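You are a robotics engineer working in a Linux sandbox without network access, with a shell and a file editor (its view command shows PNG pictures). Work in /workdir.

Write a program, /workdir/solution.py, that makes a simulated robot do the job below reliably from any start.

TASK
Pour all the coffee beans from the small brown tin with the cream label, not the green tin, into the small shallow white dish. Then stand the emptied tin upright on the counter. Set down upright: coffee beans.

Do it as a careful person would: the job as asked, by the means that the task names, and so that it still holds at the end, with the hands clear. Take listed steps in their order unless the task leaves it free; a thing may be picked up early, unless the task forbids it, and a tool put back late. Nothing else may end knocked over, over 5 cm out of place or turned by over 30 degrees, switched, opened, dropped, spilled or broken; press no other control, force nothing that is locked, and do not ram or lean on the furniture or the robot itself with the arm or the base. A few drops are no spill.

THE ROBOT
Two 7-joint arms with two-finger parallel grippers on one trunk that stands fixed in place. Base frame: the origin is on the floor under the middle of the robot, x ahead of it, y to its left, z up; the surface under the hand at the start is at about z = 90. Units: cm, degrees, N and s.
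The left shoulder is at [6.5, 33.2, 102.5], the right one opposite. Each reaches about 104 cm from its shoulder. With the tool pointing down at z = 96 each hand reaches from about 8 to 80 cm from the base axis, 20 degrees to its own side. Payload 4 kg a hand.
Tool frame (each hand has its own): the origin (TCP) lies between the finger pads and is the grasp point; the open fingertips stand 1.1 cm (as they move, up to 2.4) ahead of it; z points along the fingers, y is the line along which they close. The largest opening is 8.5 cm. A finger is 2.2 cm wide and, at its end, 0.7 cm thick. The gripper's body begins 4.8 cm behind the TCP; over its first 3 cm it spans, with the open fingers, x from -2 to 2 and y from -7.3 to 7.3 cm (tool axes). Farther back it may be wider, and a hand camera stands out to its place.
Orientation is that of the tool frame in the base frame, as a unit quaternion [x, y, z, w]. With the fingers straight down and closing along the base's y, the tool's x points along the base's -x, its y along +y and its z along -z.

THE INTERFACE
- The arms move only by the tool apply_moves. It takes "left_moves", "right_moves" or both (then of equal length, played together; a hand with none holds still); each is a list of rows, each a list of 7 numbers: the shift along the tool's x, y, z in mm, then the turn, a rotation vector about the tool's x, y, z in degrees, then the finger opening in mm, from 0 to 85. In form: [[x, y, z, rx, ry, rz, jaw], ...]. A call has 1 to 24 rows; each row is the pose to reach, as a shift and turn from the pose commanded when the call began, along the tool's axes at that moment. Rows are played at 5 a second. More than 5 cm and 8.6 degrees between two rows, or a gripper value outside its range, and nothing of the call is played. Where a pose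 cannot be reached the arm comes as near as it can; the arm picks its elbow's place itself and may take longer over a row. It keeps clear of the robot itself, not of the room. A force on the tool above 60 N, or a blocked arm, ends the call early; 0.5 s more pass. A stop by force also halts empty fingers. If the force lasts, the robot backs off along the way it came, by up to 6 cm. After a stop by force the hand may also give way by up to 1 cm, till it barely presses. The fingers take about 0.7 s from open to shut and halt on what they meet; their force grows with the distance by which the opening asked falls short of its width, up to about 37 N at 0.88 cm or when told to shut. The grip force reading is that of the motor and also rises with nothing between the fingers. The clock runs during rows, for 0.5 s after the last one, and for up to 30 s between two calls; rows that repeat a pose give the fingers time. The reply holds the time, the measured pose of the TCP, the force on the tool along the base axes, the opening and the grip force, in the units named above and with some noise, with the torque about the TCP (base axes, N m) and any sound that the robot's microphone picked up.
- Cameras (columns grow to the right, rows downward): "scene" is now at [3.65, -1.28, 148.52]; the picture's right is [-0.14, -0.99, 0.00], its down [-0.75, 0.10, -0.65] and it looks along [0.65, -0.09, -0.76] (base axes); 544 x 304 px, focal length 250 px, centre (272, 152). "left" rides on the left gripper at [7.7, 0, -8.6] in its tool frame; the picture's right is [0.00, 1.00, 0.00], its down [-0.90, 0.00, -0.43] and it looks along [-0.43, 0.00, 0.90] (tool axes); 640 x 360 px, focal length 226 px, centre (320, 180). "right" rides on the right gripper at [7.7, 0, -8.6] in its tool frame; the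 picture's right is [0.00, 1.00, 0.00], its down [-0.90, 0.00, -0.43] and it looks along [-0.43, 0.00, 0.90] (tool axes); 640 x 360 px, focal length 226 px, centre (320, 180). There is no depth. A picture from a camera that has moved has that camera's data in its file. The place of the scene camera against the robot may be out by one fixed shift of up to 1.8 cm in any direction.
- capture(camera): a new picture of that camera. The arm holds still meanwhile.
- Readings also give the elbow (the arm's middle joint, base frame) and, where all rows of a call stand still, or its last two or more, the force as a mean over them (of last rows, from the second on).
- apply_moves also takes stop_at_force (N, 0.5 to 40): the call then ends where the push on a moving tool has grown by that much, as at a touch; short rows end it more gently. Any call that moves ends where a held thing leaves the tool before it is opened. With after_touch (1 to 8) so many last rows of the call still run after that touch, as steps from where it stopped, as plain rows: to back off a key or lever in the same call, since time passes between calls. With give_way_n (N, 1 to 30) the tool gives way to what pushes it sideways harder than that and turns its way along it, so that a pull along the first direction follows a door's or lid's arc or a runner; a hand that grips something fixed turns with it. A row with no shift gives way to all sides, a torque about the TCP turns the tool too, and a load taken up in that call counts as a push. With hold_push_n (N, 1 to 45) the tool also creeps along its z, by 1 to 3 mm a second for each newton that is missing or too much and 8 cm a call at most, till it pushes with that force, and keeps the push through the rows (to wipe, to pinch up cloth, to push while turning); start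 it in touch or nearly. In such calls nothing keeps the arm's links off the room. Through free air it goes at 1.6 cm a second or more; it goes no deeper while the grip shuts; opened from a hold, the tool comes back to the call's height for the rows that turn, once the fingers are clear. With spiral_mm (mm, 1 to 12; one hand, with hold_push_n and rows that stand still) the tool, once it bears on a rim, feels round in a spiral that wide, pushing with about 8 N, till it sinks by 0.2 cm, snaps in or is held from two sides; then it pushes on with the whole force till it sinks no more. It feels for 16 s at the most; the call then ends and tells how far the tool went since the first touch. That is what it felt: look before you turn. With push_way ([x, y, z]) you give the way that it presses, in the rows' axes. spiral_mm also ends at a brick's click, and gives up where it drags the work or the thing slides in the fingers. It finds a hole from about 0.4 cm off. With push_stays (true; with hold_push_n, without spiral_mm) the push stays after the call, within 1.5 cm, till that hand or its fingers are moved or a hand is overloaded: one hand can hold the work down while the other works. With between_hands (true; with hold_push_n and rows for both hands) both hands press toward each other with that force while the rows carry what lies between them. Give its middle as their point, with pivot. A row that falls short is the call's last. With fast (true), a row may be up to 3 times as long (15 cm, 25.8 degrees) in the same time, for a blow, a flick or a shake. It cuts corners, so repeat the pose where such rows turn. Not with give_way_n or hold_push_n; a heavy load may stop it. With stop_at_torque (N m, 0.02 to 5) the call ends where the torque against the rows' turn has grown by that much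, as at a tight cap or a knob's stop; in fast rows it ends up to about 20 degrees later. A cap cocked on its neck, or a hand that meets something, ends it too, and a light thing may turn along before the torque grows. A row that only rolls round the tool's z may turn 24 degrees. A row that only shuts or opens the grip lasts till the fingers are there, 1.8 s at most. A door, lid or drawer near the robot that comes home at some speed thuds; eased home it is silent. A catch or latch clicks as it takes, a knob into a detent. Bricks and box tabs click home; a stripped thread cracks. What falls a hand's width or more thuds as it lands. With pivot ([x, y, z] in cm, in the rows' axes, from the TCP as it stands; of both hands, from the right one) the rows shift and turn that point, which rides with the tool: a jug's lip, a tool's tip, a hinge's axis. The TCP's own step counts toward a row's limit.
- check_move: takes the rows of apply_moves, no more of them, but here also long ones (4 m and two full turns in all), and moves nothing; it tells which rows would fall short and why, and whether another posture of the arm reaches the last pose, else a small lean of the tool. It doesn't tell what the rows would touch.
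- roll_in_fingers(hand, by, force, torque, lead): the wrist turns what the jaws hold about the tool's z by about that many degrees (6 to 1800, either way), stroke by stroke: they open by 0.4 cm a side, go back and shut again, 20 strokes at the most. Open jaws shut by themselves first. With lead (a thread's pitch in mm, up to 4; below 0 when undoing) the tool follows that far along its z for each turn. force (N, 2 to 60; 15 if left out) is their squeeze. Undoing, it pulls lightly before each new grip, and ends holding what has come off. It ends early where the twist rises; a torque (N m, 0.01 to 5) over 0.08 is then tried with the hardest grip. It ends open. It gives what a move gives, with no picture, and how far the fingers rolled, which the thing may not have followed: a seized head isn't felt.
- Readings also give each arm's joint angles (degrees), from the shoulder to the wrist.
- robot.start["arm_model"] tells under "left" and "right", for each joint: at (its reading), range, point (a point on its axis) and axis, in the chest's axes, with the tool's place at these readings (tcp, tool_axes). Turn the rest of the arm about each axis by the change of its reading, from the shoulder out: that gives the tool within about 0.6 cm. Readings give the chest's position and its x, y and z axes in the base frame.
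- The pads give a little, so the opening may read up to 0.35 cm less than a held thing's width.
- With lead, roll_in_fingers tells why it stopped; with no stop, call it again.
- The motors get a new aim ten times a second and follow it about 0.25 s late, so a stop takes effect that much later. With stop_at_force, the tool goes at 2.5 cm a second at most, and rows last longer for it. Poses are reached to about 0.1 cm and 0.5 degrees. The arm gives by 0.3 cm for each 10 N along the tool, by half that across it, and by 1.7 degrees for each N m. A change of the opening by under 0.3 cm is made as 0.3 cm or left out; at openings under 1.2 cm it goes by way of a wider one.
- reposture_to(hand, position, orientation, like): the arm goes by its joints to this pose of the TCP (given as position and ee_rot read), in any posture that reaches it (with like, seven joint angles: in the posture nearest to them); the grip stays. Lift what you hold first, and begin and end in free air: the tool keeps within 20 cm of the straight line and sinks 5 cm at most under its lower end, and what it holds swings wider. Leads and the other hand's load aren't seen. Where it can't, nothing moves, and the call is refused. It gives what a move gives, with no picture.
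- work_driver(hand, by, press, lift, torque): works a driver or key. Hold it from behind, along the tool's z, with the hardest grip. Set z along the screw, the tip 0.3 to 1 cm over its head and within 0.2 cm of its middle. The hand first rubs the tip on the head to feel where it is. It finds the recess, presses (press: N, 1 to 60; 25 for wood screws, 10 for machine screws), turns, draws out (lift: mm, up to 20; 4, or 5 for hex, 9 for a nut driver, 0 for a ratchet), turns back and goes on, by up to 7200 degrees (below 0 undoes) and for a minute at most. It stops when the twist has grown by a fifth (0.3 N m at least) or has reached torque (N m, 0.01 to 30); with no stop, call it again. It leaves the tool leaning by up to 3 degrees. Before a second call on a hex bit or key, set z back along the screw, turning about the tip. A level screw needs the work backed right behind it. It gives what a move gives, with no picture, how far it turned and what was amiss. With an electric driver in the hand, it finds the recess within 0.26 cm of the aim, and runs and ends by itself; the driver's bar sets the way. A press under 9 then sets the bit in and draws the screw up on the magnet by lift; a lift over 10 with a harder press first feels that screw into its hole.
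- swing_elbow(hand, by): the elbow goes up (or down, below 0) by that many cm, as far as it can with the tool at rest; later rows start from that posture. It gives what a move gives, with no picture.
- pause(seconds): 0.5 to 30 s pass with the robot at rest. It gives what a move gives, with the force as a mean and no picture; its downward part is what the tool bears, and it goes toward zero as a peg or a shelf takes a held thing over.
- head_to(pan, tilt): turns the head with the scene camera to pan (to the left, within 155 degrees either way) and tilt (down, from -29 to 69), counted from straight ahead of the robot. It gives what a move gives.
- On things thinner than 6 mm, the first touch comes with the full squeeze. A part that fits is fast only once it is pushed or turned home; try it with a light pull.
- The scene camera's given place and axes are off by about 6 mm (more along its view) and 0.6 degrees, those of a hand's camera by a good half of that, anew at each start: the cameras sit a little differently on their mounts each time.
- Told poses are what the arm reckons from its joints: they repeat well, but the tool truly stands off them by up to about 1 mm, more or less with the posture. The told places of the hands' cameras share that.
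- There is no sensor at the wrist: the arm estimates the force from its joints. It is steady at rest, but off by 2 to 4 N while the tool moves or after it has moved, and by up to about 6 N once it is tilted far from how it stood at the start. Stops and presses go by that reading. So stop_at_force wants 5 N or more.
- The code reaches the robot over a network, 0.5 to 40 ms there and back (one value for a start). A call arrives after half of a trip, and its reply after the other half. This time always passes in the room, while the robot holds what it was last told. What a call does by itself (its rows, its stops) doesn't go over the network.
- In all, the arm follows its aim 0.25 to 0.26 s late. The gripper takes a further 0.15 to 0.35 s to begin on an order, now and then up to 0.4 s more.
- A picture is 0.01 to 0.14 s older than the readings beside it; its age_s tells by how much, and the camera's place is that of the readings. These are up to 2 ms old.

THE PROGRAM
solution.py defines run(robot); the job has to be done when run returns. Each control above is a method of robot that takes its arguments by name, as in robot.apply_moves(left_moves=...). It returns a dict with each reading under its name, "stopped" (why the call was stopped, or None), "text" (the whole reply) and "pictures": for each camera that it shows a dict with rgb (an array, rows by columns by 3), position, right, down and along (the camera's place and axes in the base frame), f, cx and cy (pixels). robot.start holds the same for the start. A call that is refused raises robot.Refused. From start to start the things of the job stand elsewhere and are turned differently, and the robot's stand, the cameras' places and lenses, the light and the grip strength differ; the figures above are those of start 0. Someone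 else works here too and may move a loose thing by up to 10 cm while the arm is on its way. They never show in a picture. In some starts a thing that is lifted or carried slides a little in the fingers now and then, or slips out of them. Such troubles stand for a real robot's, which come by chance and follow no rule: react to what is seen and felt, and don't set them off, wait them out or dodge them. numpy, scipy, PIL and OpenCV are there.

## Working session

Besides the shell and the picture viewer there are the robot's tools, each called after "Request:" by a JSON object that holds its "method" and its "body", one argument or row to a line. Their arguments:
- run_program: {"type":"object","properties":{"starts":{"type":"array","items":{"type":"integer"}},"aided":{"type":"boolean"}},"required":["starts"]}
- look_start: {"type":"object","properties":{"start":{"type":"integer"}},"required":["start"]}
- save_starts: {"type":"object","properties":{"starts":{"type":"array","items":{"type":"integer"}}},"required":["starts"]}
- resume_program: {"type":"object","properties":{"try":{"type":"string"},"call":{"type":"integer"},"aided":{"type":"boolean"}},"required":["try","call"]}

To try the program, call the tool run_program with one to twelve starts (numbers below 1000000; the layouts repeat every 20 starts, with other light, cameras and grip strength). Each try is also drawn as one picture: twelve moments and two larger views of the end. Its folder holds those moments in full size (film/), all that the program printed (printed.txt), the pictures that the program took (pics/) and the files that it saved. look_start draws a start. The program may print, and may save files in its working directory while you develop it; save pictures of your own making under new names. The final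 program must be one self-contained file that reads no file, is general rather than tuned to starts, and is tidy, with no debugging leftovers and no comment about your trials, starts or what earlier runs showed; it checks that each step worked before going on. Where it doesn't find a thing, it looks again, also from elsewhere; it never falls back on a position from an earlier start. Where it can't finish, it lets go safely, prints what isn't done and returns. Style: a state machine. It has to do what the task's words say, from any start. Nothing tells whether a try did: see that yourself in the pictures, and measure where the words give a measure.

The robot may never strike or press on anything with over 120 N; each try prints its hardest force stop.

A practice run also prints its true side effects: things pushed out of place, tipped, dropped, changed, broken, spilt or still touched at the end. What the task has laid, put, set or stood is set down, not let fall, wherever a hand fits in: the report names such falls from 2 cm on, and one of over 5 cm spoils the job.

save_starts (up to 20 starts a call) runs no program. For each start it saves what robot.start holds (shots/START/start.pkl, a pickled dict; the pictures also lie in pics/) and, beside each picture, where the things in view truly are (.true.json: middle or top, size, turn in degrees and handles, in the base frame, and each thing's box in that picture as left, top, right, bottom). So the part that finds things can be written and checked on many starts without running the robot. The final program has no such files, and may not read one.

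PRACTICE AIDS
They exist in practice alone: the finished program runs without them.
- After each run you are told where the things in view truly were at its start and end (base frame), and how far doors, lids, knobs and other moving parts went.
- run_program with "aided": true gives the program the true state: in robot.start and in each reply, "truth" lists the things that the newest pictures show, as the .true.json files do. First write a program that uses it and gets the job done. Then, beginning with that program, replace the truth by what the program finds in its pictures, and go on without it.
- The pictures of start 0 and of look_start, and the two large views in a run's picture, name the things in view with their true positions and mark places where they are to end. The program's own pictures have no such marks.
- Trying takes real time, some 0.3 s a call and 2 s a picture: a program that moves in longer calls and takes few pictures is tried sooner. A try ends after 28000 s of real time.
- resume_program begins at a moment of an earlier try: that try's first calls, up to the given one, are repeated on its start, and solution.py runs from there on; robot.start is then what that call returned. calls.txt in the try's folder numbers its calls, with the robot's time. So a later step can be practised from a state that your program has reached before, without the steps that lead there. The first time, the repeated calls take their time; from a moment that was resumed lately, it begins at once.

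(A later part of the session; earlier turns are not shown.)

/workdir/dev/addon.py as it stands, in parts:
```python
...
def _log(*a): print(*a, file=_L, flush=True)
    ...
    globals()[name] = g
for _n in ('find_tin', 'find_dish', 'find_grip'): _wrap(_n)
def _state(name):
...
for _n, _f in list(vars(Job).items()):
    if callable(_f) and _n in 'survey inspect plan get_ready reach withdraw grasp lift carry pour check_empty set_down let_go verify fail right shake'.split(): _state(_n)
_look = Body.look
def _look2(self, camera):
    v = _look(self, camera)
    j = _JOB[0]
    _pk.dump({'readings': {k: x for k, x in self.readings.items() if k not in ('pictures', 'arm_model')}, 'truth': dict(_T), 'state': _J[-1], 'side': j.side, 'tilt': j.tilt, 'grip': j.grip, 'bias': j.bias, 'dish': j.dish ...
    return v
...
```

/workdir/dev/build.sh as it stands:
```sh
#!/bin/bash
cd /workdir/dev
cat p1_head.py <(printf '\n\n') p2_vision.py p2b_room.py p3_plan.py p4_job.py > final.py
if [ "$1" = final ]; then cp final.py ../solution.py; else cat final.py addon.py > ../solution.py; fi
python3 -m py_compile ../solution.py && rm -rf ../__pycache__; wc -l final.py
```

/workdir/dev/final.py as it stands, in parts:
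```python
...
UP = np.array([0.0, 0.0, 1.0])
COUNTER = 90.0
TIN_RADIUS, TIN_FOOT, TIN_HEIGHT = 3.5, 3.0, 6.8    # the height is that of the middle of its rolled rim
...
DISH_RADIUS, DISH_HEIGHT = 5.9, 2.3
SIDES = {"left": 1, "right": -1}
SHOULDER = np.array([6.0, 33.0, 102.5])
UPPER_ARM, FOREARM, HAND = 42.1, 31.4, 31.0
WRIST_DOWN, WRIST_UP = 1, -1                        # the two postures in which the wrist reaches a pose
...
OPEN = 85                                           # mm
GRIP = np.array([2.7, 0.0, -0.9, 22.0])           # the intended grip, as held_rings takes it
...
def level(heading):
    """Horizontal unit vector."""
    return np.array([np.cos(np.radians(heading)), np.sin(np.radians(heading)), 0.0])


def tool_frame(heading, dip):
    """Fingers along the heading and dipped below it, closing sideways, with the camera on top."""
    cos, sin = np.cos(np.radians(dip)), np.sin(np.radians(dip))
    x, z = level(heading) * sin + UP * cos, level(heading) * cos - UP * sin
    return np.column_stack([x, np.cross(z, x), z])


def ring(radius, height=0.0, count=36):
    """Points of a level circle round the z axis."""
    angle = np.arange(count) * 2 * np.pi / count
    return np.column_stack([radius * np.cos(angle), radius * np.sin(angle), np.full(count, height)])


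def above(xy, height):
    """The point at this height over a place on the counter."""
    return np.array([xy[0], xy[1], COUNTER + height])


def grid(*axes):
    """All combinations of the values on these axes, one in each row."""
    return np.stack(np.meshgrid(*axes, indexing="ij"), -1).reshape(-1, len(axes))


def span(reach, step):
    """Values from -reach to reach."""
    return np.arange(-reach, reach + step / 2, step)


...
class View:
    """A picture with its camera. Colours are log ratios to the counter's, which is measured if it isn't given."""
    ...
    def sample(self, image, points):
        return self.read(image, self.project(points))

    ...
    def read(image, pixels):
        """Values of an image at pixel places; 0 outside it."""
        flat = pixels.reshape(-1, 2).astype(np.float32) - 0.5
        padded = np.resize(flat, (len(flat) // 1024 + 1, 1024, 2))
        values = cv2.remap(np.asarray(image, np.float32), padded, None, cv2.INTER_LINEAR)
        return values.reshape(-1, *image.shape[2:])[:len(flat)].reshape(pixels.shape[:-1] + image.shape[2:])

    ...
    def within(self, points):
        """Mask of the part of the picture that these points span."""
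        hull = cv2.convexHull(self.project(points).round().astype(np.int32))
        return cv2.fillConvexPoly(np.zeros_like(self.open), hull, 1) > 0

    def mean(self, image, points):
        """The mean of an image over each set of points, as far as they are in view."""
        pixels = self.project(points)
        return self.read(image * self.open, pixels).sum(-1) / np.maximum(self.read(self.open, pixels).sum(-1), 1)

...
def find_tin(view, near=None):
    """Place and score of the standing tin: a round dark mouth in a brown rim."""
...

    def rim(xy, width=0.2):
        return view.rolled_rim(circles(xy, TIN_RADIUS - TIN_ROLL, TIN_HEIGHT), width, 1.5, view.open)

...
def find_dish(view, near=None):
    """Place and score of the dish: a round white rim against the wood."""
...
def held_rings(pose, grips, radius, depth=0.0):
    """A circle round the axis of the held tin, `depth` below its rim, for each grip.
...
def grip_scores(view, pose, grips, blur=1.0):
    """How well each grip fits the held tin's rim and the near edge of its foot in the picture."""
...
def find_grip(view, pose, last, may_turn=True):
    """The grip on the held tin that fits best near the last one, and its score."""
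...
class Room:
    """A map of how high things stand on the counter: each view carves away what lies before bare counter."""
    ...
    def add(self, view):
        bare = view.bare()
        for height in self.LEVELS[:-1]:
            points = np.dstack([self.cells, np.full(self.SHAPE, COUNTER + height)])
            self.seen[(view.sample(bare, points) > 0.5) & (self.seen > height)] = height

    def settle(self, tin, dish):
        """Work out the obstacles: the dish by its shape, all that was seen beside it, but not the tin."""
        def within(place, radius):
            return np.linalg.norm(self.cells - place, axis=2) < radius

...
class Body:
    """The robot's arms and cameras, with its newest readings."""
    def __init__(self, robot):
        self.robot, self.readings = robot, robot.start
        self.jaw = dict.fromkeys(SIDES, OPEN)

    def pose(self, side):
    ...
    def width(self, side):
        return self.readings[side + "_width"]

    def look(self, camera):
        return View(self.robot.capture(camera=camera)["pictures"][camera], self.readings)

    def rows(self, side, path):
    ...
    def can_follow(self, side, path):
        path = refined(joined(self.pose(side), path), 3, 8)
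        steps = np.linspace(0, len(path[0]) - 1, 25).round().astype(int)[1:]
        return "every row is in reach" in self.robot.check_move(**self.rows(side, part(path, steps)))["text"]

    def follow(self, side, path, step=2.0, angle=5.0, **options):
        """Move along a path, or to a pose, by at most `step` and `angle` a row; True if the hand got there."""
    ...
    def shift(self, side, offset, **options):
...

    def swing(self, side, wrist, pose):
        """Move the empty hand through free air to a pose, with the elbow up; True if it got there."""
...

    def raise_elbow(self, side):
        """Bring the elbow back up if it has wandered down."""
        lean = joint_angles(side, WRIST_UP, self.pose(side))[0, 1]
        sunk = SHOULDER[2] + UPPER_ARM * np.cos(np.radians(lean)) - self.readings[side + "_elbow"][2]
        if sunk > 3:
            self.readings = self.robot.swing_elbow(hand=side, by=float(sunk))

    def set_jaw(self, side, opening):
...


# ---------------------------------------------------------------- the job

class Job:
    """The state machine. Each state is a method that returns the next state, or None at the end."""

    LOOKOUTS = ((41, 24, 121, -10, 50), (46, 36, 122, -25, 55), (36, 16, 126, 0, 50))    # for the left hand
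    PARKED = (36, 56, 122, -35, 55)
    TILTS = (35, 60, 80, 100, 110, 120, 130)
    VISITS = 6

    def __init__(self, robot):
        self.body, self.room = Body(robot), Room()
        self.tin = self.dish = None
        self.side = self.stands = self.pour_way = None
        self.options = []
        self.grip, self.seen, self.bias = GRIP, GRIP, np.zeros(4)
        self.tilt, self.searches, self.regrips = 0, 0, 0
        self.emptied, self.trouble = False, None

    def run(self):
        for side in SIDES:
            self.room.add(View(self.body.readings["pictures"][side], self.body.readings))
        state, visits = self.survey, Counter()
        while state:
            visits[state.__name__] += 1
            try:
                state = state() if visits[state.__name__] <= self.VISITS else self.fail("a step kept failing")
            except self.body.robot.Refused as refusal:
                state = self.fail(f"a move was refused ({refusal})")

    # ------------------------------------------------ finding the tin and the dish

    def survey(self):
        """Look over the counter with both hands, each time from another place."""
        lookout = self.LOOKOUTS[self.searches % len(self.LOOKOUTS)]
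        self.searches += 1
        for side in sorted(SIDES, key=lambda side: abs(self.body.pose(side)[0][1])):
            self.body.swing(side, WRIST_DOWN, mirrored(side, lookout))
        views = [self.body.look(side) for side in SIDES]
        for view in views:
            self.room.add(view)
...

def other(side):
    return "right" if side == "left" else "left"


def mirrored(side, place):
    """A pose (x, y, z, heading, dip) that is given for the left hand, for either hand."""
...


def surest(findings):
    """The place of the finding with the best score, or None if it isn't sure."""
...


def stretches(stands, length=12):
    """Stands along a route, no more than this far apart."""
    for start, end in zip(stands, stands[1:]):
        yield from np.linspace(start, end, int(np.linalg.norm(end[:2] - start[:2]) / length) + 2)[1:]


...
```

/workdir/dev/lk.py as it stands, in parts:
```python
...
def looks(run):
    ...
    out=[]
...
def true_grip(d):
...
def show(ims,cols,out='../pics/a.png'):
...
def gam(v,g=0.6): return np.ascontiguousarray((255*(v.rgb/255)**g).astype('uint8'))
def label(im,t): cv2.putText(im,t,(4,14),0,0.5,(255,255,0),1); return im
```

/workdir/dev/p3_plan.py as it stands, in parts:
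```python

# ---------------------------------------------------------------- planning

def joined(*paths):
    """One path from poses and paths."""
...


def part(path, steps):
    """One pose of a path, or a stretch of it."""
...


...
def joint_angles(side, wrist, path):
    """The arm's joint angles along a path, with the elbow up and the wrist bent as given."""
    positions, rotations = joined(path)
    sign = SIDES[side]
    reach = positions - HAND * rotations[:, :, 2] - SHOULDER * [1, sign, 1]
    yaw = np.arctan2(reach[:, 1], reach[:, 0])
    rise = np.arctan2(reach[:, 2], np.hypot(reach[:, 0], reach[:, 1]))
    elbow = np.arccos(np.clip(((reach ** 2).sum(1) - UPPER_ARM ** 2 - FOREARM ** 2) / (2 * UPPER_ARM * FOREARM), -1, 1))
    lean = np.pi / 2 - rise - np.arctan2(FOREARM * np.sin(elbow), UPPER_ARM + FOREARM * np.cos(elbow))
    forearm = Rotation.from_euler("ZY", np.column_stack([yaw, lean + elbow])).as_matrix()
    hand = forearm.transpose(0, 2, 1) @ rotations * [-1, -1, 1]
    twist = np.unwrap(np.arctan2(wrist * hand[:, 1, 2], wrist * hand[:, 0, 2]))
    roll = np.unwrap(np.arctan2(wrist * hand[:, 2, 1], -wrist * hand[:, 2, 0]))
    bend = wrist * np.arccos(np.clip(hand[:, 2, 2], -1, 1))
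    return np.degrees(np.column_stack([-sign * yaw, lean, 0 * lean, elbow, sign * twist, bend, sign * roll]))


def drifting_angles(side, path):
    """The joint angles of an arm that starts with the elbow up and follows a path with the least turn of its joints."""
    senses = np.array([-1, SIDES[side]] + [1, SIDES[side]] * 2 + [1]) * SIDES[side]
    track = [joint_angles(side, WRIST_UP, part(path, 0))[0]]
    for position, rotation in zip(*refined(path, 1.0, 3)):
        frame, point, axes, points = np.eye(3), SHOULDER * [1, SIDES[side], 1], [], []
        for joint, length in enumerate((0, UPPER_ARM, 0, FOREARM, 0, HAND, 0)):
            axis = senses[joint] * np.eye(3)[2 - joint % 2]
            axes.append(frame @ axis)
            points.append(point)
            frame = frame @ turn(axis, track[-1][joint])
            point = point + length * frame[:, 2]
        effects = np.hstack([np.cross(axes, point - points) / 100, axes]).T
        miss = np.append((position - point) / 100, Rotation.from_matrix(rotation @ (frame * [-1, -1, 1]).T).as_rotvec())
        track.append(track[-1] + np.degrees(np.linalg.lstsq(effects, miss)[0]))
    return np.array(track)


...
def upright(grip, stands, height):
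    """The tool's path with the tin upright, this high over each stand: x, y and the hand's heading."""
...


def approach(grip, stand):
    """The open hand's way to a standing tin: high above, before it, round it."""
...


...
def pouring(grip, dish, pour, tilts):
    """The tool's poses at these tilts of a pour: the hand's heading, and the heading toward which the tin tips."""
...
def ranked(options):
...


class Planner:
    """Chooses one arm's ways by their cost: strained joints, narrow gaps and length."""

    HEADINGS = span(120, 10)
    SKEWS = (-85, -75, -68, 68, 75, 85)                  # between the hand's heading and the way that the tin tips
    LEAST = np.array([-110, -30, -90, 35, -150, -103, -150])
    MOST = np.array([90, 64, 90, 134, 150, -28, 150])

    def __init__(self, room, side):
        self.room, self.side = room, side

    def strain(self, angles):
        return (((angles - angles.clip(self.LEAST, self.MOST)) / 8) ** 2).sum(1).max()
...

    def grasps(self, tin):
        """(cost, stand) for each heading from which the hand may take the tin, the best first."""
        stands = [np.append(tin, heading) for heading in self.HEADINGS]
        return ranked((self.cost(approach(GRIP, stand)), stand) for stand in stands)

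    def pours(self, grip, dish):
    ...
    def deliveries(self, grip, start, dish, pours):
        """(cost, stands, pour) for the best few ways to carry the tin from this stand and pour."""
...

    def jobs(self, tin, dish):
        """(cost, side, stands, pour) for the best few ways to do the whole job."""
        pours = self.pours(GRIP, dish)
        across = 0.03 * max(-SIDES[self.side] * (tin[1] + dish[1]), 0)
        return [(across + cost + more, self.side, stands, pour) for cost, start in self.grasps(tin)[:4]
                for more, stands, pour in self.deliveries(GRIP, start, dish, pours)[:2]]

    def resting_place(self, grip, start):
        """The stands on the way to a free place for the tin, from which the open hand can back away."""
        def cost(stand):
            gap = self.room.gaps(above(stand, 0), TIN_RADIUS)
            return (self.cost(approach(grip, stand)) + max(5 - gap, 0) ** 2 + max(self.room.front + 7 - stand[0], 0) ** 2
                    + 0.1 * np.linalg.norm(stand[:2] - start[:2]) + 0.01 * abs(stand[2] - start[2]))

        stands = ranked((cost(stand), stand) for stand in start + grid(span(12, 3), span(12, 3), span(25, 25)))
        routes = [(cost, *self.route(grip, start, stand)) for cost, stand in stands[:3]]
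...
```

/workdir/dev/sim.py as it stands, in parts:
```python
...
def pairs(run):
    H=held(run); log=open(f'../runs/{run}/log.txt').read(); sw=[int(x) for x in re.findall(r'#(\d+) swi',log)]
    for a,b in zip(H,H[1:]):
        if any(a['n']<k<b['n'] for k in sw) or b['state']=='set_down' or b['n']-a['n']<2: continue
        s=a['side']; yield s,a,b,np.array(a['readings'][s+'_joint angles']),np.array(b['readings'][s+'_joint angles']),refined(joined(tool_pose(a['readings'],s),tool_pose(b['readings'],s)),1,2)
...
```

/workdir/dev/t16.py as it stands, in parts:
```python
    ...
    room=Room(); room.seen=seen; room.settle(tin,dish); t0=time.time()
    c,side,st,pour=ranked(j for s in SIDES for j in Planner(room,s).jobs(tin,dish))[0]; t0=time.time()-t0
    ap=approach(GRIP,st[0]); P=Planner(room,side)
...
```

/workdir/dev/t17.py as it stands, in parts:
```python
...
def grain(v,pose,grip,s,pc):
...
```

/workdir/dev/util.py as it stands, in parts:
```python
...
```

```bash
cd /workdir/dev && python3 - <<'E'
s=open('p1_head.py').read()
a=s.index('GRIP = '); b=s.index('# -------')
s=s[:a]+'''GRIP = np.array([2.7, 0.0, -0.7, 22.0])             # the intended grip, as held_rings takes it
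STAND_OFF, HOVER = 8.0, 11.0                        # the hand comes from this far behind, and above that
CARRY = 3.5                                         # the tin's height over the counter while it is carried
POUR_GAP = 0.6                                      # left between the hand or tin and the dish
LIP_PATH = np.array([                               # tilt; the lip's offset from the dish's middle; its height
    (0, -8.0, CARRY + TIN_HEIGHT), (30, -5.0, 10.0), (60, -2.2, 7.2), (75, -1.8, 5.0),
    (90, -1.7, 3.6), (105, -1.6, 3.8), (115, -1.5, 4.4), (130, -1.3, 5.8)])

SURE = 0.75                                         # the score from which a thing counts as found
LIKELY = 0.5                                        # the same, for a thing that is where it was expected


'''+s[b:]
open('p1_head.py','w').write(s)

s=open('p2_vision.py').read()
s=s.replace('''    def rim(xy, width=0.2):''','''    def rim(xy, width=0.2):''')
s+='''

def beans_in_tin(view, pose, grip):
    """Whether the floor of the held tin shows bean-sized spots that stand out from the picture's grain."""
    mouth, floor = (view.within(held_rings(pose, grip[None], *circle)[0]) for circle in ((2.5, 0), (2.9, 5)))
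    grey = np.sqrt(view.rgb.mean(2) + 4)

    def spots(size, percentile):
        blurred = cv2.GaussianBlur(grey, (0, 0), size) * size ** 3
        uu, vv, uv = (cv2.Sobel(blurred, cv2.CV_32F, *order)[mouth & floor] for order in ((2, 0), (0, 2), (1, 1)))
        return np.percentile(abs(abs(uu + vv) / 2 - np.hypot((uu - vv) / 2, uv)), percentile)

    return (mouth & floor).any() and spots(2.0, 75) > 6.5 * spots(0.8, 50)


def beans_in_dish(view, dish):
    """Whether a dark heap lies on the floor of the dish."""
    floor = np.vstack([above(dish, 1.0) + ring(radius) for radius in (1, 2, 3, 4)])
    return view.mean(view.open, floor) > 0.5 and view.mean(view.light < -1.0, floor) > 0.12
'''
open('p2_vision.py','w').write(s)

s=open('p3_plan.py').read()
s=s.replace('''    """The joint angles of an arm that starts with the elbow up and follows a path with the least turn of its joints."""
    senses = np.array([-1, SIDES[side]] + [1, SIDES[side]] * 2 + [1]) * SIDES[side]
''','''    """The joint angles of an arm that starts elbow up and follows a path with the least turn of its joints."""
    sign = SIDES[side]
    senses, links = (-sign, 1, sign, 1, sign, 1, sign), (0, UPPER_ARM, 0, FOREARM, 0, HAND, 0)
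''').replace("SHOULDER * [1, SIDES[side], 1], [], []","SHOULDER * [1, sign, 1], [], []")
s=s.replace("enumerate((0, UPPER_ARM, 0, FOREARM, 0, HAND, 0))","enumerate(links)")
s=s.replace('''        miss = np.append((position - point) / 100, Rotation.from_matrix(rotation @ (frame * [-1, -1, 1]).T).as_rotvec())
''','''        twist = Rotation.from_matrix(rotation @ (frame * [-1, -1, 1]).T).as_rotvec()
        miss = np.append((position - point) / 100, twist)
''').replace("lstsq(effects, miss)","lstsq(effects, miss, rcond=None)")
s=s.replace('''    elbow = np.arccos(np.clip(((reach ** 2).sum(1) - UPPER_ARM ** 2 - FOREARM ** 2) / (2 * UPPER_ARM * FOREARM), -1, 1))
''','''    stretch = ((reach ** 2).sum(1) - UPPER_ARM ** 2 - FOREARM ** 2) / (2 * UPPER_ARM * FOREARM)
    elbow = np.arccos(stretch.clip(-1, 1))
''')
s=s.replace('''    def grasps(self, tin):
        """(cost, stand) for each heading from which the hand may take the tin, the best first."""
        stands = [np.append(tin, heading) for heading in self.HEADINGS]
        return ranked((self.cost(approach(GRIP, stand)), stand) for stand in stands)
''','''    def grasps(self, tin, failed):
        """(cost, stand) for each heading from which to take the tin, the best first; failed headings cost more."""
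        def cost(stand):
            return self.cost(approach(GRIP, stand)) + 4 * sum(abs(stand[2] - heading) < 15 for heading in failed)

        return ranked((cost(stand), stand) for stand in grid([tin[0]], [tin[1]], self.HEADINGS))
''')
s=s.replace("def jobs(self, tin, dish):","def jobs(self, tin, dish, failed):").replace("self.grasps(tin)[:4]","self.grasps(tin, failed)[:4]")
s=s.replace('''            return (self.cost(approach(grip, stand)) + max(5 - gap, 0) ** 2 + max(self.room.front + 7 - stand[0], 0) ** 2
                    + 0.1 * np.linalg.norm(stand[:2] - start[:2]) + 0.01 * abs(stand[2] - start[2]))

''','''            crowding = max(5 - gap, 0) ** 2 + max(self.room.front + 7 - stand[0], 0) ** 2
            way = 0.1 * np.linalg.norm(stand[:2] - start[:2]) + 0.01 * abs(stand[2] - start[2])
            return self.cost(approach(grip, stand)) + crowding + way

        if cost(start) < 3:
            return start[None]
''')
s=s.replace("SKEWS = (-85, -75, -68, 68, 75, 85)                  #","SKEWS = (-85, -75, -68, 68, 75, 85)             #")
open('p3_plan.py','w').write(s)

s=open('p4_job.py').read()
s=s.replace('''        self.jaw = dict.fromkeys(SIDES, OPEN)
''','''        self.jaw, self.wood = dict.fromkeys(SIDES, OPEN), {}
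''')
s=s.replace('''        return View(self.robot.capture(camera=camera)["pictures"][camera], self.readings)
''','''        """A new view. Each camera keeps the counter's colour from its first look, which is from high above."""
        view = View(self.robot.capture(camera=camera)["pictures"][camera], self.readings, self.wood.get(camera))
        self.wood[camera] = view.wood
        return view
''')
s=s.replace('''    def raise_elbow(self, side):
        """Bring the elbow back up if it has wandered down."""''','''    def raise_elbow(self, side, leeway=4):
        """Bring the elbow back up if it has wandered down by more than the leeway."""''').replace("if sunk > 3:","if sunk > leeway:")
s=s[:s.index('# ---------------------------------------------------------------- the job')]+'''# ---------------------------------------------------------------- the job

class Job:
    """The state machine. Each state is a method that returns the next state, or None at the end.

    survey > inspect > plan > get_ready > reach > grasp > lift > carry > aim > pour > check_empty
    > right > set_down > lower > let_go > verify > report
    """

    LOOKOUTS = ((41, 24, 121, -10, 50), (46, 36, 122, -25, 55), (36, 16, 126, 0, 50))    # for the left hand
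    PARKED = (36, 56, 122, -35, 55)
    AIMING, POURING, RIGHTING = (35, 60), (80, 100, 110, 120, 130), (90, 40, 0)          # tilts of the tin
    VISITS, REGRIPS = 10, 4

    def __init__(self, robot):
        self.body, self.room = Body(robot), Room()
        self.visits, self.troubles = Counter(), []
        self.tin = self.dish = self.view = None
        self.misses, self.dish_seen = 0, False
        self.options, self.failed_headings = [], []
        self.side, self.stands, self.pour_way, self.aimed_at = "left", None, None, None
        self.grip, self.bias, self.tilt = GRIP, np.zeros(4), 0
        self.poured = self.emptied = self.heaped = self.standing = False

    def run(self):
        for side in SIDES:
            self.room.add(View(self.body.readings["pictures"][side], self.body.readings))
        state = self.survey
        while state:
            self.visits[state.__name__] += 1
            try:
                if self.visits[state.__name__] > self.VISITS:
                    state = self.give_up(f"the step '{state.__name__}' kept failing")
                else:
                    state = state()
            except self.body.robot.Refused as refusal:
                state = self.give_up(f"a move was refused ({refusal})")

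    def give_up(self, trouble):
        """The state in which to wind up; each further trouble cuts the way of letting go shorter."""
        self.troubles.append(trouble)
        self.visits.clear()
        if not self.holds() or len(self.troubles) > 3:
            return self.report
        return (self.right, self.lower, self.let_go)[len(self.troubles) - 1]

    # ------------------------------------------------ finding the tin and the dish

    def survey(self):
        """Look over the counter with both hands, each time from another place."""
        lookout = self.LOOKOUTS[(self.visits["survey"] - 1) % len(self.LOOKOUTS)]
        for side in sorted(SIDES, key=lambda side: abs(self.body.pose(side)[0][1])):
            self.body.swing(side, WRIST_DOWN, mirrored(side, lookout))
        views = [self.body.look(side) for side in SIDES]
        for view in views:
            self.room.add(view)
        self.tin = surest(find_tin(view) for view in views)
        if not self.poured:
            self.dish = surest(find_dish(view) for view in views)
            self.dish_seen = self.dish is not None
        self.misses = self.misses + 1 if self.tin is None or self.dish is None else 0
        if self.misses == len(self.LOOKOUTS):
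            return self.give_up("no standing tin was found" if self.tin is None else "the dish wasn't found")
        return self.survey if self.misses else self.inspect

    def inspect(self):
        """Look down on the tin from close by, to be sure of it and to see the gaps round it."""
        self.side = "left" if self.tin[1] > -8 else "right"
        over = np.array([max(self.tin[0] - 10, 40), self.tin[1], COUNTER + 21])
        heading = np.degrees(np.arctan2(self.tin[1] - SIDES[self.side] * SHOULDER[1], self.tin[0]))
        if self.park_idle_hand() and self.body.swing(self.side, WRIST_DOWN, (over, tool_frame(heading, 60))):
            return self.verify
        return self.survey

    def plan(self):
        """Choose the arm, the grasp and the way to pour."""
        self.room.settle(self.tin, self.dish)
        self.options = ranked(job for side in SIDES
                              for job in Planner(self.room, side).jobs(self.tin, self.dish, self.failed_headings))
        return self.get_ready

    # ------------------------------------------------ taking the tin

    def get_ready(self):
        """Bring the hand over the starting point of the best plan that its arm can follow all the way."""
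        for _, self.side, self.stands, self.pour_way in self.options[:8]:
            way_in = approach(GRIP, self.stands[0])
            if (self.park_idle_hand() and self.body.swing(self.side, WRIST_UP, part(way_in, 0))
                    and self.body.can_follow(self.side, joined(way_in, self.delivery(GRIP)))):
                return self.reach
        self.failed_headings += {stands[0, 2] for _, _, stands, _ in self.options[:8]}
        return self.survey

    def reach(self):
        """Bring the open fingers round the tin, and look for it again before each leg."""
        heading = self.stands[0, 2]
        for leg in (1, 2):
            expected = self.tin
            if not self.look_at_tin() or np.linalg.norm(self.tin - expected) > 2:
                return self.withdraw
            pose = part(approach(GRIP, np.append(self.tin, heading)), leg)
            if not self.body.follow(self.side, pose, stop_at_force=12):
                self.failed_headings.append(heading)
                return self.withdraw
        return self.grasp

    def withdraw(self):
        """Take the open hand back and up, to look again."""
        self.back_off()
        return self.survey

    def grasp(self):
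        """Close the fingers, and learn how the camera sees the tin in a grip that is known."""
        self.standing = False
        self.body.set_jaw(self.side, 0)
        position, rotation = pose = self.body.pose(self.side)
        known = np.append((above(self.tin, TIN_HEIGHT) - position) @ rotation * [1, 0, 1], GRIP[3])
        seen, score = find_grip(self.body.look(self.side), pose, known, may_turn=False)
        self.bias = (seen - known).clip(-1, 1)
        self.grip = seen - self.bias
        if self.holds() and score > 0.4:
            return self.lift
        self.failed_headings.append(self.stands[0, 2])
        return self.let_go

    # ------------------------------------------------ carrying and pouring

    def lift(self):
        """Raise the tin a little, and choose the way to the dish as things stand now."""
        self.body.follow(self.side, upright(self.grip, self.stand(), CARRY), step=1.0)
        if not self.watch():
            return self.let_go
        if self.badly_held():
            return self.set_down
        self.room.settle(self.tin, self.dish)
        planner = Planner(self.room, self.side)
        pours = planner.pours(self.grip, self.dish)
        for _, self.stands, self.pour_way in planner.deliveries(self.grip, self.stand(), self.dish, pours):
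            if self.body.can_follow(self.side, self.delivery(self.grip)):
                self.aimed_at = self.dish
                return self.carry
        return self.set_down

    def carry(self):
        """Take the tin to the side of the dish, a stretch at a time."""
        for stand in stretches(self.stands):
            self.body.raise_elbow(self.side)
            arrived = self.body.follow(self.side, upright(self.grip, stand, CARRY))
            if not self.watch():
                return self.let_go
            if self.badly_held():
                return self.set_down
            if not arrived or self.dish_moved():
                return self.lift
        return self.aim

    def aim(self):
        """Tip the tin as far as it keeps its beans, and make sure that the dish is under its lip."""
        self.body.raise_elbow(self.side)
        self.dish_seen = False
        for tilt in self.AIMING:
            self.aimed_at = self.dish
            arrived = self.tip_to(tilt)
            if not self.watch():
                return self.let_go
            if not arrived or self.dish_moved() or self.badly_held():
                return self.right
        for camera in (other(self.side), "scene"):
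            if not self.dish_seen:
                self.look_at_dish(self.body.look(camera))
        return self.pour if self.dish_seen and not self.dish_moved() else self.right

    def pour(self):
        """Tip the tin on, slowly and by stages, with its lip low over the dish."""
        self.aimed_at = self.dish
        for tilt in self.POURING:
            arrived = self.tip_to(tilt, step=0.4, angle=1.2)
            if not self.watch():
                return self.let_go
            if not arrived or self.dish_moved():
                return self.right
        self.poured = True
        return self.check_empty

    def check_empty(self):
        """Look into the tipped tin, and rock it while beans still show."""
        self.emptied = not beans_in_tin(self.view, self.body.pose(self.side), self.grip + self.bias)
        if self.emptied or self.visits["check_empty"] > 3:
            return self.right
        for tilt in (self.tilt - 15, self.tilt):
            self.tip_to(tilt)
        return self.check_empty if self.watch() else self.let_go

    def right(self):
        """Bring the tin back upright, and see on the way whether beans lie in the dish."""
        for tilt in self.RIGHTING:
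            if tilt < self.tilt:
                arrived = self.tip_to(tilt)
                if not self.watch():
                    return self.let_go
                if not arrived:
                    return self.right
        if self.poured or self.troubles or not self.dish_seen or self.badly_held():
            return self.set_down
        return self.lift

    # ------------------------------------------------ standing the tin on the counter

    def set_down(self):
        """Take the tin over a free place on the counter."""
        self.room.settle(self.tin, self.dish)
        stands = Planner(self.room, self.side).resting_place(self.grip, self.stand())
        for stand in stretches(stands):
            self.body.raise_elbow(self.side)
            dish = self.dish
            arrived = self.body.follow(self.side, upright(self.grip, stand, CARRY))
            if not self.watch():
                return self.let_go
            if not arrived or np.linalg.norm(self.dish - dish) > 3:
                return self.set_down
        return self.lower

    def lower(self):
        """Lower the tin till it bears on the counter: where that is expected, or twice at the same height."""
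        touches = []
        for _ in range(3):
            stand = self.stand()
            self.body.follow(self.side, upright(self.grip, stand, max(self.height(), 1.0)))
            self.body.follow(self.side, upright(self.grip, stand, -2.0), step=0.25, stop_at_force=7)
            if not self.holds():
                return self.let_go
            if self.body.readings["stopped"]:
                touches.append(self.height())
                if touches[-1] < 1.0 or any(abs(touches[-1] - touch) < 0.3 for touch in touches[:-1]):
                    return self.let_go
            self.body.shift(self.side, UP)
        return self.set_down

    def let_go(self):
        """Open the fingers and take the hand clear."""
        self.tin, self.tilt = self.stand()[:2], 0
        self.body.set_jaw(self.side, OPEN)
        self.back_off()
        return self.verify

    def verify(self):
        """See that the tin stands on the counter; go on to take it if it still has to be poured."""
        self.standing = self.look_at_tin()
        if self.troubles or (self.standing and self.poured):
            return self.report
        return self.plan if self.standing and self.dish_seen else self.survey

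    def report(self):
        """Say how the job ended."""
        checks = ((self.emptied, "the tin wasn't seen to be empty"), (self.heaped, "no beans were seen in the dish"),
                  (self.standing, "the tin wasn't seen to stand on the counter"))
        undone = [text for done, text in checks if not done]
        if undone:
            print("Not done: " + "; ".join(undone + self.troubles) + ".")
        else:
            print("Done: the beans are in the dish and the empty tin stands on the counter.")

    # ------------------------------------------------ what the states ask and share

    def holds(self):
        return self.body.jaw[self.side] == 0 and abs(self.body.width(self.side) - 2 * TIN_RADIUS + 0.4) < 0.7

    def badly_held(self):
        """Whether the tin has slid so far that it is better set down and taken again."""
        ahead, _, up = tool_frame(0, GRIP[3]) @ (self.grip - GRIP)[:3]
        slid = abs(up) > 1.3 or abs(ahead) > 1.6 or abs(self.grip[3] - GRIP[3]) > 20
        return slid and self.visits["grasp"] <= self.REGRIPS

    def dish_moved(self):
        return np.linalg.norm(self.dish - self.aimed_at) > 3

    def rim(self):
        """The middle of the held tin's rim."""
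        position, rotation = self.body.pose(self.side)
        return position + rotation @ self.grip[:3]

    def height(self):
        """How high the upright tin hangs over the counter."""
        return self.rim()[2] - TIN_HEIGHT - COUNTER

    def stand(self):
        """Where the upright tin hangs, and the hand's heading."""
        along = self.body.pose(self.side)[1][:, 2]
        return np.append(self.rim()[:2], np.degrees(np.arctan2(along[1], along[0])))

    def delivery(self, grip):
        """The chosen path to the dish and through the pour."""
        return joined(upright(grip, self.stands, CARRY), pouring(grip, self.dish, self.pour_way, LIP_PATH[:, 0]))

    def look_at_tin(self):
        """Find the standing tin again with the working hand's camera; False if it isn't seen."""
        view = self.body.look(self.side)
        self.room.add(view)
        self.look_at_dish(view)
        tin, score = find_tin(view, self.tin)
        found = score > (LIKELY if np.linalg.norm(tin - self.tin) < 2 else SURE)
        if found:
            self.tin = tin
        return found

    def look_at_dish(self, view):
        """Note whether this view shows the dish and beans in it; take its place from a good view, or if it moved."""
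        dish, score = find_dish(view, self.dish)
        moved = np.linalg.norm(dish - self.dish) > 3
        offset = view.position - above(dish, DISH_HEIGHT)
        near_and_steep = 0.8 * np.linalg.norm(offset[:2]) < offset[2] < 35
        if score > (SURE if moved else LIKELY):
            self.dish_seen = True
            self.heaped = self.heaped or (self.poured and beans_in_dish(view, dish))
        if score > SURE and (moved or near_and_steep):
            self.dish = dish

    def watch(self):
        """See how the tin sits in the fingers and where the dish is; False if the tin is lost."""
        if not self.holds():
            return False
        self.view, pose, last = self.body.look(self.side), self.body.pose(self.side), self.grip + self.bias
        seen, score = find_grip(self.view, pose, last)
        if score > max(grip_scores(self.view, pose, last[None])[0] + 0.2, LIKELY):
            self.grip, last = seen - self.bias, seen
        outline = [held_rings(pose, last[None], TIN_RADIUS + 0.3, depth)[0] for depth in (0, TIN_HEIGHT)]
        self.view.open[self.view.within(np.vstack(outline))] = 0
        self.look_at_dish(self.view)
        return True

    def tip_to(self, tilt, step=1.5, angle=4.5):
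        """Tip the tin along the path of the pour, either way; True if it got there."""
        self.body.raise_elbow(self.side, leeway=20)
        tilts = np.linspace(self.tilt, tilt, int(abs(tilt - self.tilt) / 4) + 2)
        path = pouring(self.grip, self.aimed_at, self.pour_way, tilts)
        arrived = self.body.follow(self.side, part(path, slice(1, None)), step, angle)
        self.tilt = tilts[np.argmax((path[1] * self.body.pose(self.side)[1]).sum((1, 2)))]
        return arrived

    def park_idle_hand(self):
        idle = other(self.side)
        pose = mirrored(idle, self.PARKED)
        return self.body.arrived(idle, pose) or self.body.swing(idle, WRIST_DOWN, pose)

    def back_off(self):
        """Draw the open hand back from the tin, then up."""
        position, rotation = self.body.pose(self.side)
        ahead = (np.append(self.tin, position[2]) - position) @ rotation[:, 2]
        if position[2] < COUNTER + 13:
            self.body.shift(self.side, -np.clip(STAND_OFF - ahead, 0, STAND_OFF) * rotation[:, 2], step=1.5)
        self.body.shift(self.side, max(COUNTER + 18 - self.body.pose(self.side)[0][2], 0) * UP)


'''+s[s.index('def other(side)'):]
s=s.replace('''def stretches(stands, length=12):
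    """Stands along a route, no more than this far apart."""
    for start, end in zip(stands, stands[1:]):
        yield from np.linspace(start, end, int(np.linalg.norm(end[:2] - start[:2]) / length) + 2)[1:]
''','''def stretches(stands, length=12, angle=35):
    """Stands along a route, no more than this far apart."""
    for start, end in zip(stands, stands[1:]):
        size = max(np.linalg.norm(end[:2] - start[:2]) / length, abs(end[2] - start[2]) / angle)
        yield from np.linspace(start, end, int(size) + 2)[1:]
''')
open('p4_job.py','w').write(s)

s=open('addon.py').read()
s=s.replace("carry pour check_empty set_down let_go verify fail right shake","carry aim pour check_empty right set_down lower let_go verify report give_up")
s=s.replace("'bias': j.bias,","'bias': j.bias, 'aimed': j.aimed_at, 'pour': j.pour_way,")
s=s.replace("for _n in ('find_tin'","""def _wrap2(name):
    f = globals()[name]
    def g(*a, **k):
        o = f(*a, **k); _log('     ', name, o); return o
    globals()[name] = g
for _n in ('beans_in_tin', 'beans_in_dish'): _wrap2(_n)
for _n in ('find_tin'""")
open('addon.py','w').write(s)
s=open('t16.py').read().replace(".jobs(tin,dish)",".jobs(tin,dish,[])"); open('t16.py','w').write(s)
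E
./build.sh; awk 'length>118{print FILENAME":"FNR": "length}' final.py; python3 -m pyflakes final.py 2>/dev/null
```

```text
1010 final.py
```

```bash
cd /workdir/dev && python3 - <<'E'
s=open('p4_job.py').read()
s=s.replace('''        self.tilt = tilts[np.argmax((path[1] * self.body.pose(self.side)[1]).sum((1, 2)))]
''','''        likeness = (path[1] * self.body.pose(self.side)[1]).sum((1, 2))
        self.tilt = tilt if arrived else tilts[np.argmax(likeness)]
''')
s=s.replace('''    survey > inspect > plan > get_ready > reach > grasp > lift > carry > aim > pour > check_empty
    > right > set_down''','''    survey > inspect > verify > plan > get_ready > reach > grasp > lift > carry > aim > pour > check_empty
    > right > set_down''')
open('p4_job.py','w').write(s)
E
./build.sh
```

```text
1011 final.py
```

Request:
{"method": "run_program", "body": {
  "starts": [17,22,26,39,30],
  "aided": true
}}

```text
start 17: the program ran to its end; ended at 122 s after 58 calls; force stops 0; side effects: none; picture: runs/012_start17/film.png
truly, at the start (base frame, cm): coffee bean cup middle [69.3, 0.9, 93.5], turned 24.0 degrees; butter dish middle [44.4, 15.1, 91.2], turned 117.0 degrees; main counter top [67.5, 45.0, 90.0], turned 180.0 degrees; ground coffee tin middle [65.0, -9.0, 94.0], turned -90.0 degrees; teaspoon middle [62.0, -22.0, 90.4], turned -176.0 degrees; orange half middle [64.5, 16.5, 91.7], turned 180.0 degrees
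truly, at the end (base frame, cm): coffee bean cup middle [52.1, 2.8, 93.5], turned 142.0 degrees; butter dish middle [44.4, 15.1, 91.2], turned 117.0 degrees; main counter top [67.5, 45.0, 90.0], turned 180.0 degrees; ground coffee tin middle [65.0, -9.0, 94.0], turned -90.0 degrees; teaspoon middle [62.0, -22.0, 90.4], turned -176.0 degrees; orange half middle [64.5, 16.5, 91.7], turned 180.0 degrees; coffee mill crank middle [84.0, -6.5, 111.1], turned to 0.0 degrees (shut 0.0, open 360.0); grounds cup middle [83.5, 0.0, 94.6], turned -90.0 degrees; coffee mill middle [85.0, 0.0, 105.2], turned -90.0 degrees; orange half middle [72.6, 18.8, 91.7], turned 180.0 degrees; coffee filter basket middle [77.8, -28.0, 112.7], turned -90.0 degrees; coffee carafe middle [75.6, -28.0, 100.0], turned 180.0 degrees; tea drawer middle [60.3, -13.9, 74.5], slid to 0.0 (shut 0.0, open 42.1); orange half middle [80.5, 15.5, 91.7], turned 180.0 degrees; coffee maker shower arm middle [81.1, -30.9, 120.3], turned to 0.0 degrees (shut 0.0, open 80.0); waffle iron switch middle [67.0, 61.5, 92.8], turned to -8.0 degrees (shut -8.0, open 8.0)
truly, parts that move: coffee maker shower arm turns from 0 (shut) to 80 (open) degrees: 0 at the start, 0 to 0 on the way, 0 at the end; tea drawer slides from 0 (shut) to 421 (open) mm: 0 at the start, 0 to 0 on the way, 0 at the end; waffle iron switch turns from -8 (shut) to 8 (open) degrees: -8 at the start, -8 to -8 on the way, -8 at the end; coffee mill crank turns from 0 (shut) to 360 (open) degrees: 0 at the start, 0 to 0 on the way, 0 at the end; junk drawer slides from 0 (shut) to 421 (open) mm: 0 at the start, 0 to 0 on the way, 0 at the end; coffee maker switch turns from -8 (shut) to 8 (open) degrees: -8 at the start, -8 to -8 on the way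, -8 at the end
Done: the beans are in the dish and the empty tin stands on the counter.
surve inspe verif plan get_r reach grasp lift carry aim pour check right set_d lower let_g verif repor

start 22: the program ran to its end; ended at 101 s after 54 calls; force stops 0; side effects: none; picture: runs/012_start22/film.png
truly, at the start (base frame, cm): coffee bean cup middle [65.6, 2.5, 93.5], turned -143.0 degrees; butter dish middle [46.7, 1.8, 91.2], turned -13.0 degrees; main counter top [72.5, 45.0, 90.0], turned 180.0 degrees; ground coffee tin middle [70.0, -9.0, 94.0], turned -90.0 degrees; teaspoon middle [67.0, -22.0, 90.4], turned -176.0 degrees; orange half middle [69.5, 16.5, 91.7], turned 180.0 degrees
truly, at the end (base frame, cm): coffee bean cup middle [58.0, -8.0, 93.5], turned 148.0 degrees; butter dish middle [46.7, 1.8, 91.2], turned -13.0 degrees; main counter top [72.5, 45.0, 90.0], turned 180.0 degrees; ground coffee tin middle [70.0, -9.0, 94.0], turned -90.0 degrees; orange half middle [69.5, 16.5, 91.7], turned 180.0 degrees; teaspoon middle [67.0, -22.0, 90.4], turned -176.0 degrees; coffee mill crank middle [89.0, -6.5, 111.1], turned to 0.0 degrees (shut 0.0, open 360.0); orange half middle [77.6, 18.8, 91.7], turned 180.0 degrees; grounds cup middle [88.5, 0.0, 94.6], turned -90.0 degrees; coffee mill middle [90.0, 0.0, 105.2], turned -90.0 degrees; coffee filter basket middle [82.8, -28.0, 112.7], turned -90.0 degrees; tea drawer middle [65.3, -13.9, 74.5], slid to 0.0 (shut 0.0, open 42.1); coffee carafe middle [80.6, -28.0, 100.0], turned 180.0 degrees; coffee maker shower arm middle [86.1, -30.9, 120.3], turned to 0.0 degrees (shut 0.0, open 80.0); shelf stable milk carton middle [99.0, -15.0, 100.1], turned -90.0 degrees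; coffee mug middle [68.1, -56.2, 94.8], turned -140.0 degrees
truly, parts that move: coffee mill crank turns from 0 (shut) to 360 (open) degrees: 0 at the start, 0 to 0 on the way, 0 at the end; tea drawer slides from 0 (shut) to 421 (open) mm: 0 at the start, 0 to 0 on the way, 0 at the end; coffee maker switch turns from -8 (shut) to 8 (open) degrees: -8 at the start, -8 to -8 on the way, -8 at the end; coffee maker shower arm turns from 0 (shut) to 80 (open) degrees: 0 at the start, 0 to 0 on the way, 0 at the end
Done: the beans are in the dish and the empty tin stands on the counter.
surve inspe verif plan get_r reach grasp lift carry aim pour check right set_d lower let_g verif repor

start 26: the program ran to its end; ended at 115 s after 58 calls; force stops 0; side effects: none; picture: runs/012_start26/film.png
truly, at the start (base frame, cm): coffee bean cup middle [40.6, 8.8, 93.5], turned 11.0 degrees; butter dish middle [49.8, -22.6, 91.2], turned -72.0 degrees; main counter top [67.5, 45.0, 90.0], turned 180.0 degrees; orange half middle [64.5, 16.5, 91.7], turned 180.0 degrees; ground coffee tin middle [65.0, -9.0, 94.0], turned -90.0 degrees
truly, at the end (base frame, cm): coffee bean cup middle [41.5, -37.8, 93.5], turned 7.0 degrees; butter dish middle [49.8, -22.6, 91.2], turned -72.0 degrees; teaspoon middle [62.0, -22.0, 90.4], turned -176.0 degrees; coffee maker switch middle [69.2, -44.0, 92.0], turned to -8.0 degrees (shut -8.0, open 8.0); ground coffee tin middle [65.0, -9.0, 94.0], turned -90.0 degrees; coffee filter basket middle [77.8, -28.0, 112.7], turned -90.0 degrees; coffee carafe middle [75.6, -28.0, 100.0], turned 180.0 degrees; coffee mug middle [63.1, -56.2, 94.8], turned -140.0 degrees; coffee maker tank middle [79.0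, -44.2, 102.2], turned -90.0 degrees; coffee maker middle [79.0, -35.0, 104.5], turned -90.0 degrees; coffee maker shower arm middle [81.1, -30.9, 120.3], turned to 0.0 degrees (shut 0.0, open 80.0); tea drawer middle [60.3, -13.9, 74.5], slid to 0.0 (shut 0.0, open 42.1)
truly, parts that move: coffee maker shower arm turns from 0 (shut) to 80 (open) degrees: 0 at the start, 0 to 0 on the way, 0 at the end; tea drawer slides from 0 (shut) to 421 (open) mm: 0 at the start, 0 to 0 on the way, 0 at the end; junk drawer slides from 0 (shut) to 421 (open) mm: 0 at the start, 0 to 0 on the way, 0 at the end; coffee maker switch turns from -8 (shut) to 8 (open) degrees: -8 at the start, -8 to -8 on the way, -8 at the end; coffee mill crank turns from 0 (shut) to 360 (open) degrees: 0 at the start, 0 to 0 on the way, 0 at the end
Done: the beans are in the dish and the empty tin stands on the counter.
surve inspe verif plan get_r reach grasp lift carry aim pour check right set_d lower let_g verif repor

start 39: the program ran to its end; ended at 112 s after 53 calls; force stops 0; side effects: none; picture: runs/012_start39/film.png
truly, at the start (base frame, cm): coffee bean cup middle [73.0, 2.6, 93.5], turned -113.0 degrees; butter dish middle [54.6, -5.0, 91.2], turned 81.0 degrees; main counter top [72.5, 45.0, 90.0], turned 180.0 degrees; orange half middle [69.5, 16.5, 91.7], turned 180.0 degrees; ground coffee tin middle [70.0, -9.0, 94.0], turned -90.0 degrees
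truly, at the end (base frame, cm): coffee bean cup middle [59.0, 8.1, 93.5], turned -110.0 degrees; butter dish middle [54.6, -5.0, 91.2], turned 81.0 degrees; main counter top [72.5, 45.0, 90.0], turned 180.0 degrees; orange half middle [69.5, 16.5, 91.7], turned 180.0 degrees; ground coffee tin middle [70.0, -9.0, 94.0], turned -90.0 degrees; orange half middle [77.6, 18.8, 91.7], turned 180.0 degrees; orange half middle [85.5, 15.5, 91.7], turned 180.0 degrees; grounds cup middle [88.5, 0.0, 94.6], turned -90.0 degrees; coffee mill crank middle [89.0, -6.5, 111.1], turned to 0.0 degrees (shut 0.0, open 360.0); coffee mill middle [90.0, 0.0, 105.2], turned -90.0 degrees; teaspoon middle [67.0, -22.0, 90.4], turned -176.0 degrees; juice glass middle [85.0, 34.0, 95.4], turned 180.0 degrees; tea drawer middle [65.3, -13.9, 74.5], slid to 0.0 (shut 0.0, open 42.1); citrus press middle [85.5, 34.0, 100.2], turned -90.0 degrees
truly, parts that move: coffee mill crank turns from 0 (shut) to 360 (open) degrees: 0 at the start, 0 to 0 on the way, 0 at the end; tea drawer slides from 0 (shut) to 421 (open) mm: 0 at the start, 0 to 0 on the way, 0 at the end; coffee maker switch turns from -8 (shut) to 8 (open) degrees: -8 at the start, -8 to -8 on the way, -8 at the end
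Done: the beans are in the dish and the empty tin stands on the counter.
surve inspe verif plan get_r reach grasp lift carry aim pour check right set_d lower let_g verif repor

start 30: the program ran to its end; ended at 166 s after 91 calls; force stops 0; side effects: none; picture: runs/012_start30/film.png
truly, at the start (base frame, cm): coffee bean cup middle [73.7, 1.4, 93.5], turned -42.0 degrees; butter dish middle [58.5, 5.8, 91.2], turned 133.0 degrees; main counter top [77.5, 45.0, 90.0], turned 180.0 degrees
truly, at the end (base frame, cm): coffee bean cup middle [61.2, -11.0, 93.5], turned -62.0 degrees; butter dish middle [58.5, 5.8, 91.2], turned 132.0 degrees; main counter top [77.5, 45.0, 90.0], turned 180.0 degrees; ground coffee tin middle [75.0, -9.0, 94.0], turned -90.0 degrees; teaspoon middle [72.0, -22.0, 90.4], turned -176.0 degrees; coffee filter basket middle [87.8, -28.0, 112.7], turned -90.0 degrees; tea drawer middle [70.3, -13.9, 74.5], slid to 0.0 (shut 0.0, open 42.1); coffee carafe middle [85.6, -28.0, 100.0], turned 180.0 degrees; orange half middle [74.5, 16.5, 91.7], turned 180.0 degrees; coffee mill crank middle [94.0, -6.5, 111.1], turned to 0.0 degrees (shut 0.0, open 360.0); coffee maker shower arm middle [91.1, -30.9, 120.3], turned to 0.0 degrees (shut 0.0, open 80.0); coffee maker switch middle [79.2, -44.0, 92.0], turned to -8.0 degrees (shut -8.0, open 8.0); grounds cup middle [93.5, 0.0, 94.6], turned -90.0 degrees; coffee maker middle [89.0, -35.0, 104.5], turned -90.0 degrees; coffee mill middle [95.0, 0.0, 105.2], turned -90.0 degrees
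truly, parts that move: coffee mill crank turns from 0 (shut) to 360 (open) degrees: 0 at the start, 0 to 0 on the way, 0 at the end; tea drawer slides from 0 (shut) to 421 (open) mm: 0 at the start, 0 to 0 on the way, 0 at the end; coffee maker switch turns from -8 (shut) to 8 (open) degrees: -8 at the start, -8 to -8 on the way, -8 at the end; coffee maker shower arm turns from 0 (shut) to 80 (open) degrees: 0 at the start, 0 to 0 on the way, 0 at the end
Done: the beans are in the dish and the empty tin stands on the counter.
surve inspe verif plan get_r reach grasp lift set_d lower let_g verif plan get_r reach grasp lift carry set_d lower let_g verif plan get_r reach grasp lift carry aim pour check right set_d lower let_g verif repor
```

```bash
cd /workdir/dev && cat > ev.py <<'E'
from lk import *
HELD=('grasp','lift','carry','aim','pour','check_empty','right','set_down')
def pile(v,dish):
    g=grid(span(5,.2),span(5,.2)); g=g[np.linalg.norm(g,axis=1)<5]
    P=np.column_stack([dish+g,np.full(len(g),COUNTER+1.0)])
    seen=v.sample(np.ones_like(v.open),P)>.99; dark=(v.sample(v.light,P)<-0.9)&seen
    return g[dark].mean(0),dark.sum()/seen.sum(),seen.mean()
np.set_printoptions(precision=1)
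for run in sys.argv[1:]:
  try:
    L=looks(run); log=open(f'../runs/{run}/log.txt').read()
    first={};mv={}
    for d in L:
        for n,t in d['truth'].items():
            if 'centre' in t and n not in('coffee bean cup','orange half'):
                first.setdefault(n,np.array(t['centre'])); mv[n]=np.linalg.norm(first[n]-t['centre'])
    E=[];S=[]; H=[d for d in L if d['cam']==d['side']]
    for a,b in zip(H,H[1:]):
        if a['state'] not in HELD: continue
        t=true_grip(a)[0]; E.append(b['grip'][:3]-3.3*tool_frame(0,b['grip'][3])[2]-t)
        if b['state'] in HELD[1:] and np.linalg.norm(true_grip(b)[0]-t)>.5: S.append(f"{b['state']}{b['tilt']:.0f}:{(tool_frame(0,22)@(true_grip(b)[0]-t))[[0,2]]}")
    q=np.array([[int(x) for x in m.split()] for m in re.findall(r'(?:app|swi) .* q \[(.*?)\]',log)]); e=[int(x) for x in re.findall(r' e (\d+)',log)]
    c=[d for d in L if d['state']=='right' and d['tilt']==40][-1]; dish=np.array(c['truth']['butter dish']['centre'][:2])
    hd,way=c['pour']; sgn=np.sign(hd-way); B=np.array([level(way)[:2],level(way+90*sgn)[:2]])
    p,share,seen=pile(view(c),dish); H=[d for d in L if d['state'] in HELD]; tm=max(d['truth']['coffee bean cup']['tilt'] for d in H)
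    print(run[9:],c['side'][0],f'h{hd:.0f} s{way-hd:.0f}',{n[:12]:float(round(x,1)) for n,x in mv.items() if x>0.15},'gerr',abs(np.array(E)).max(0),'q',abs(q).max(0)[[0,3,4,5,6]],'e',min(e),'sw',log.count(' swi '),'derr',B@(c['aimed']-dish),'pile',B@p,round(share,2),'tilt',tm,H[-1]['truth']['coffee bean cup']['tilt'],*S)
  except Exception as x: print(run,repr(x))
E
python3 ev.py $(cd ../runs; ls -d 012*); cat > v1.py <<'E'
from lk import *
ims=[]
for run in sys.argv[1:]:
    L=looks(run)
    b=[d for d in L if d['state']=='pour' and d['tilt']==110][-1]
    c=[d for d in L if d['state']=='right' and d['tilt']==40][-1]
    for d in(b,c,L[-1]): ims.append(label(cv2.resize(gam(view(d),.8),(512,288),interpolation=cv2.INTER_AREA),f"{run} {d['n']} {d['state']} {d['tilt']}"))
show(ims,3)
E
python3 v1.py $(cd ../runs; ls -d 012*)
```

```text
17 r h90 s75 {} gerr [0.5 0.1 0.4] q [ 58 134 109  96 138] e 106 sw 1 derr [0.4 0.1] pile [ 1.7 -0.2] 0.51 tilt 130 2 carry0:[-0.  -0.7] aim60:[0.3 0.5]
22 l h-100 s-85 {} gerr [0.3 0.2 0.5] q [ 26 133 121  80 134] e 125 sw 0 derr [0.1 0.1] pile [0.6 0.1] 0.71 tilt 130 0
26 l h-70 s85 {} gerr [0.4 0.3 0.3] q [ 43 131 116  78  79] e 100 sw 2 derr [-0.5  0.1] pile [-0.5  0.3] 0.62 tilt 130 1
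30 l h40 s68 {} gerr [1.2 0.2 0.7] q [ 68 136 117 100 129] e 120 sw 0 derr [ 0.4 -1. ] pile [ 1.3 -0.7] 0.61 tilt 130 1 lift0:[-0.4 -1.4] set_down0:[ 0.3 -2.7] lift0:[-0.1 -1.4] pour100:[0.2 0.6]
39 r h-40 s-75 {} gerr [0.2 0.1 0.6] q [ 68 130 116  93 134] e 123 sw 0 derr [0.3 0.1] pile [ 1.4 -0.5] 0.53 tilt 130 1
```

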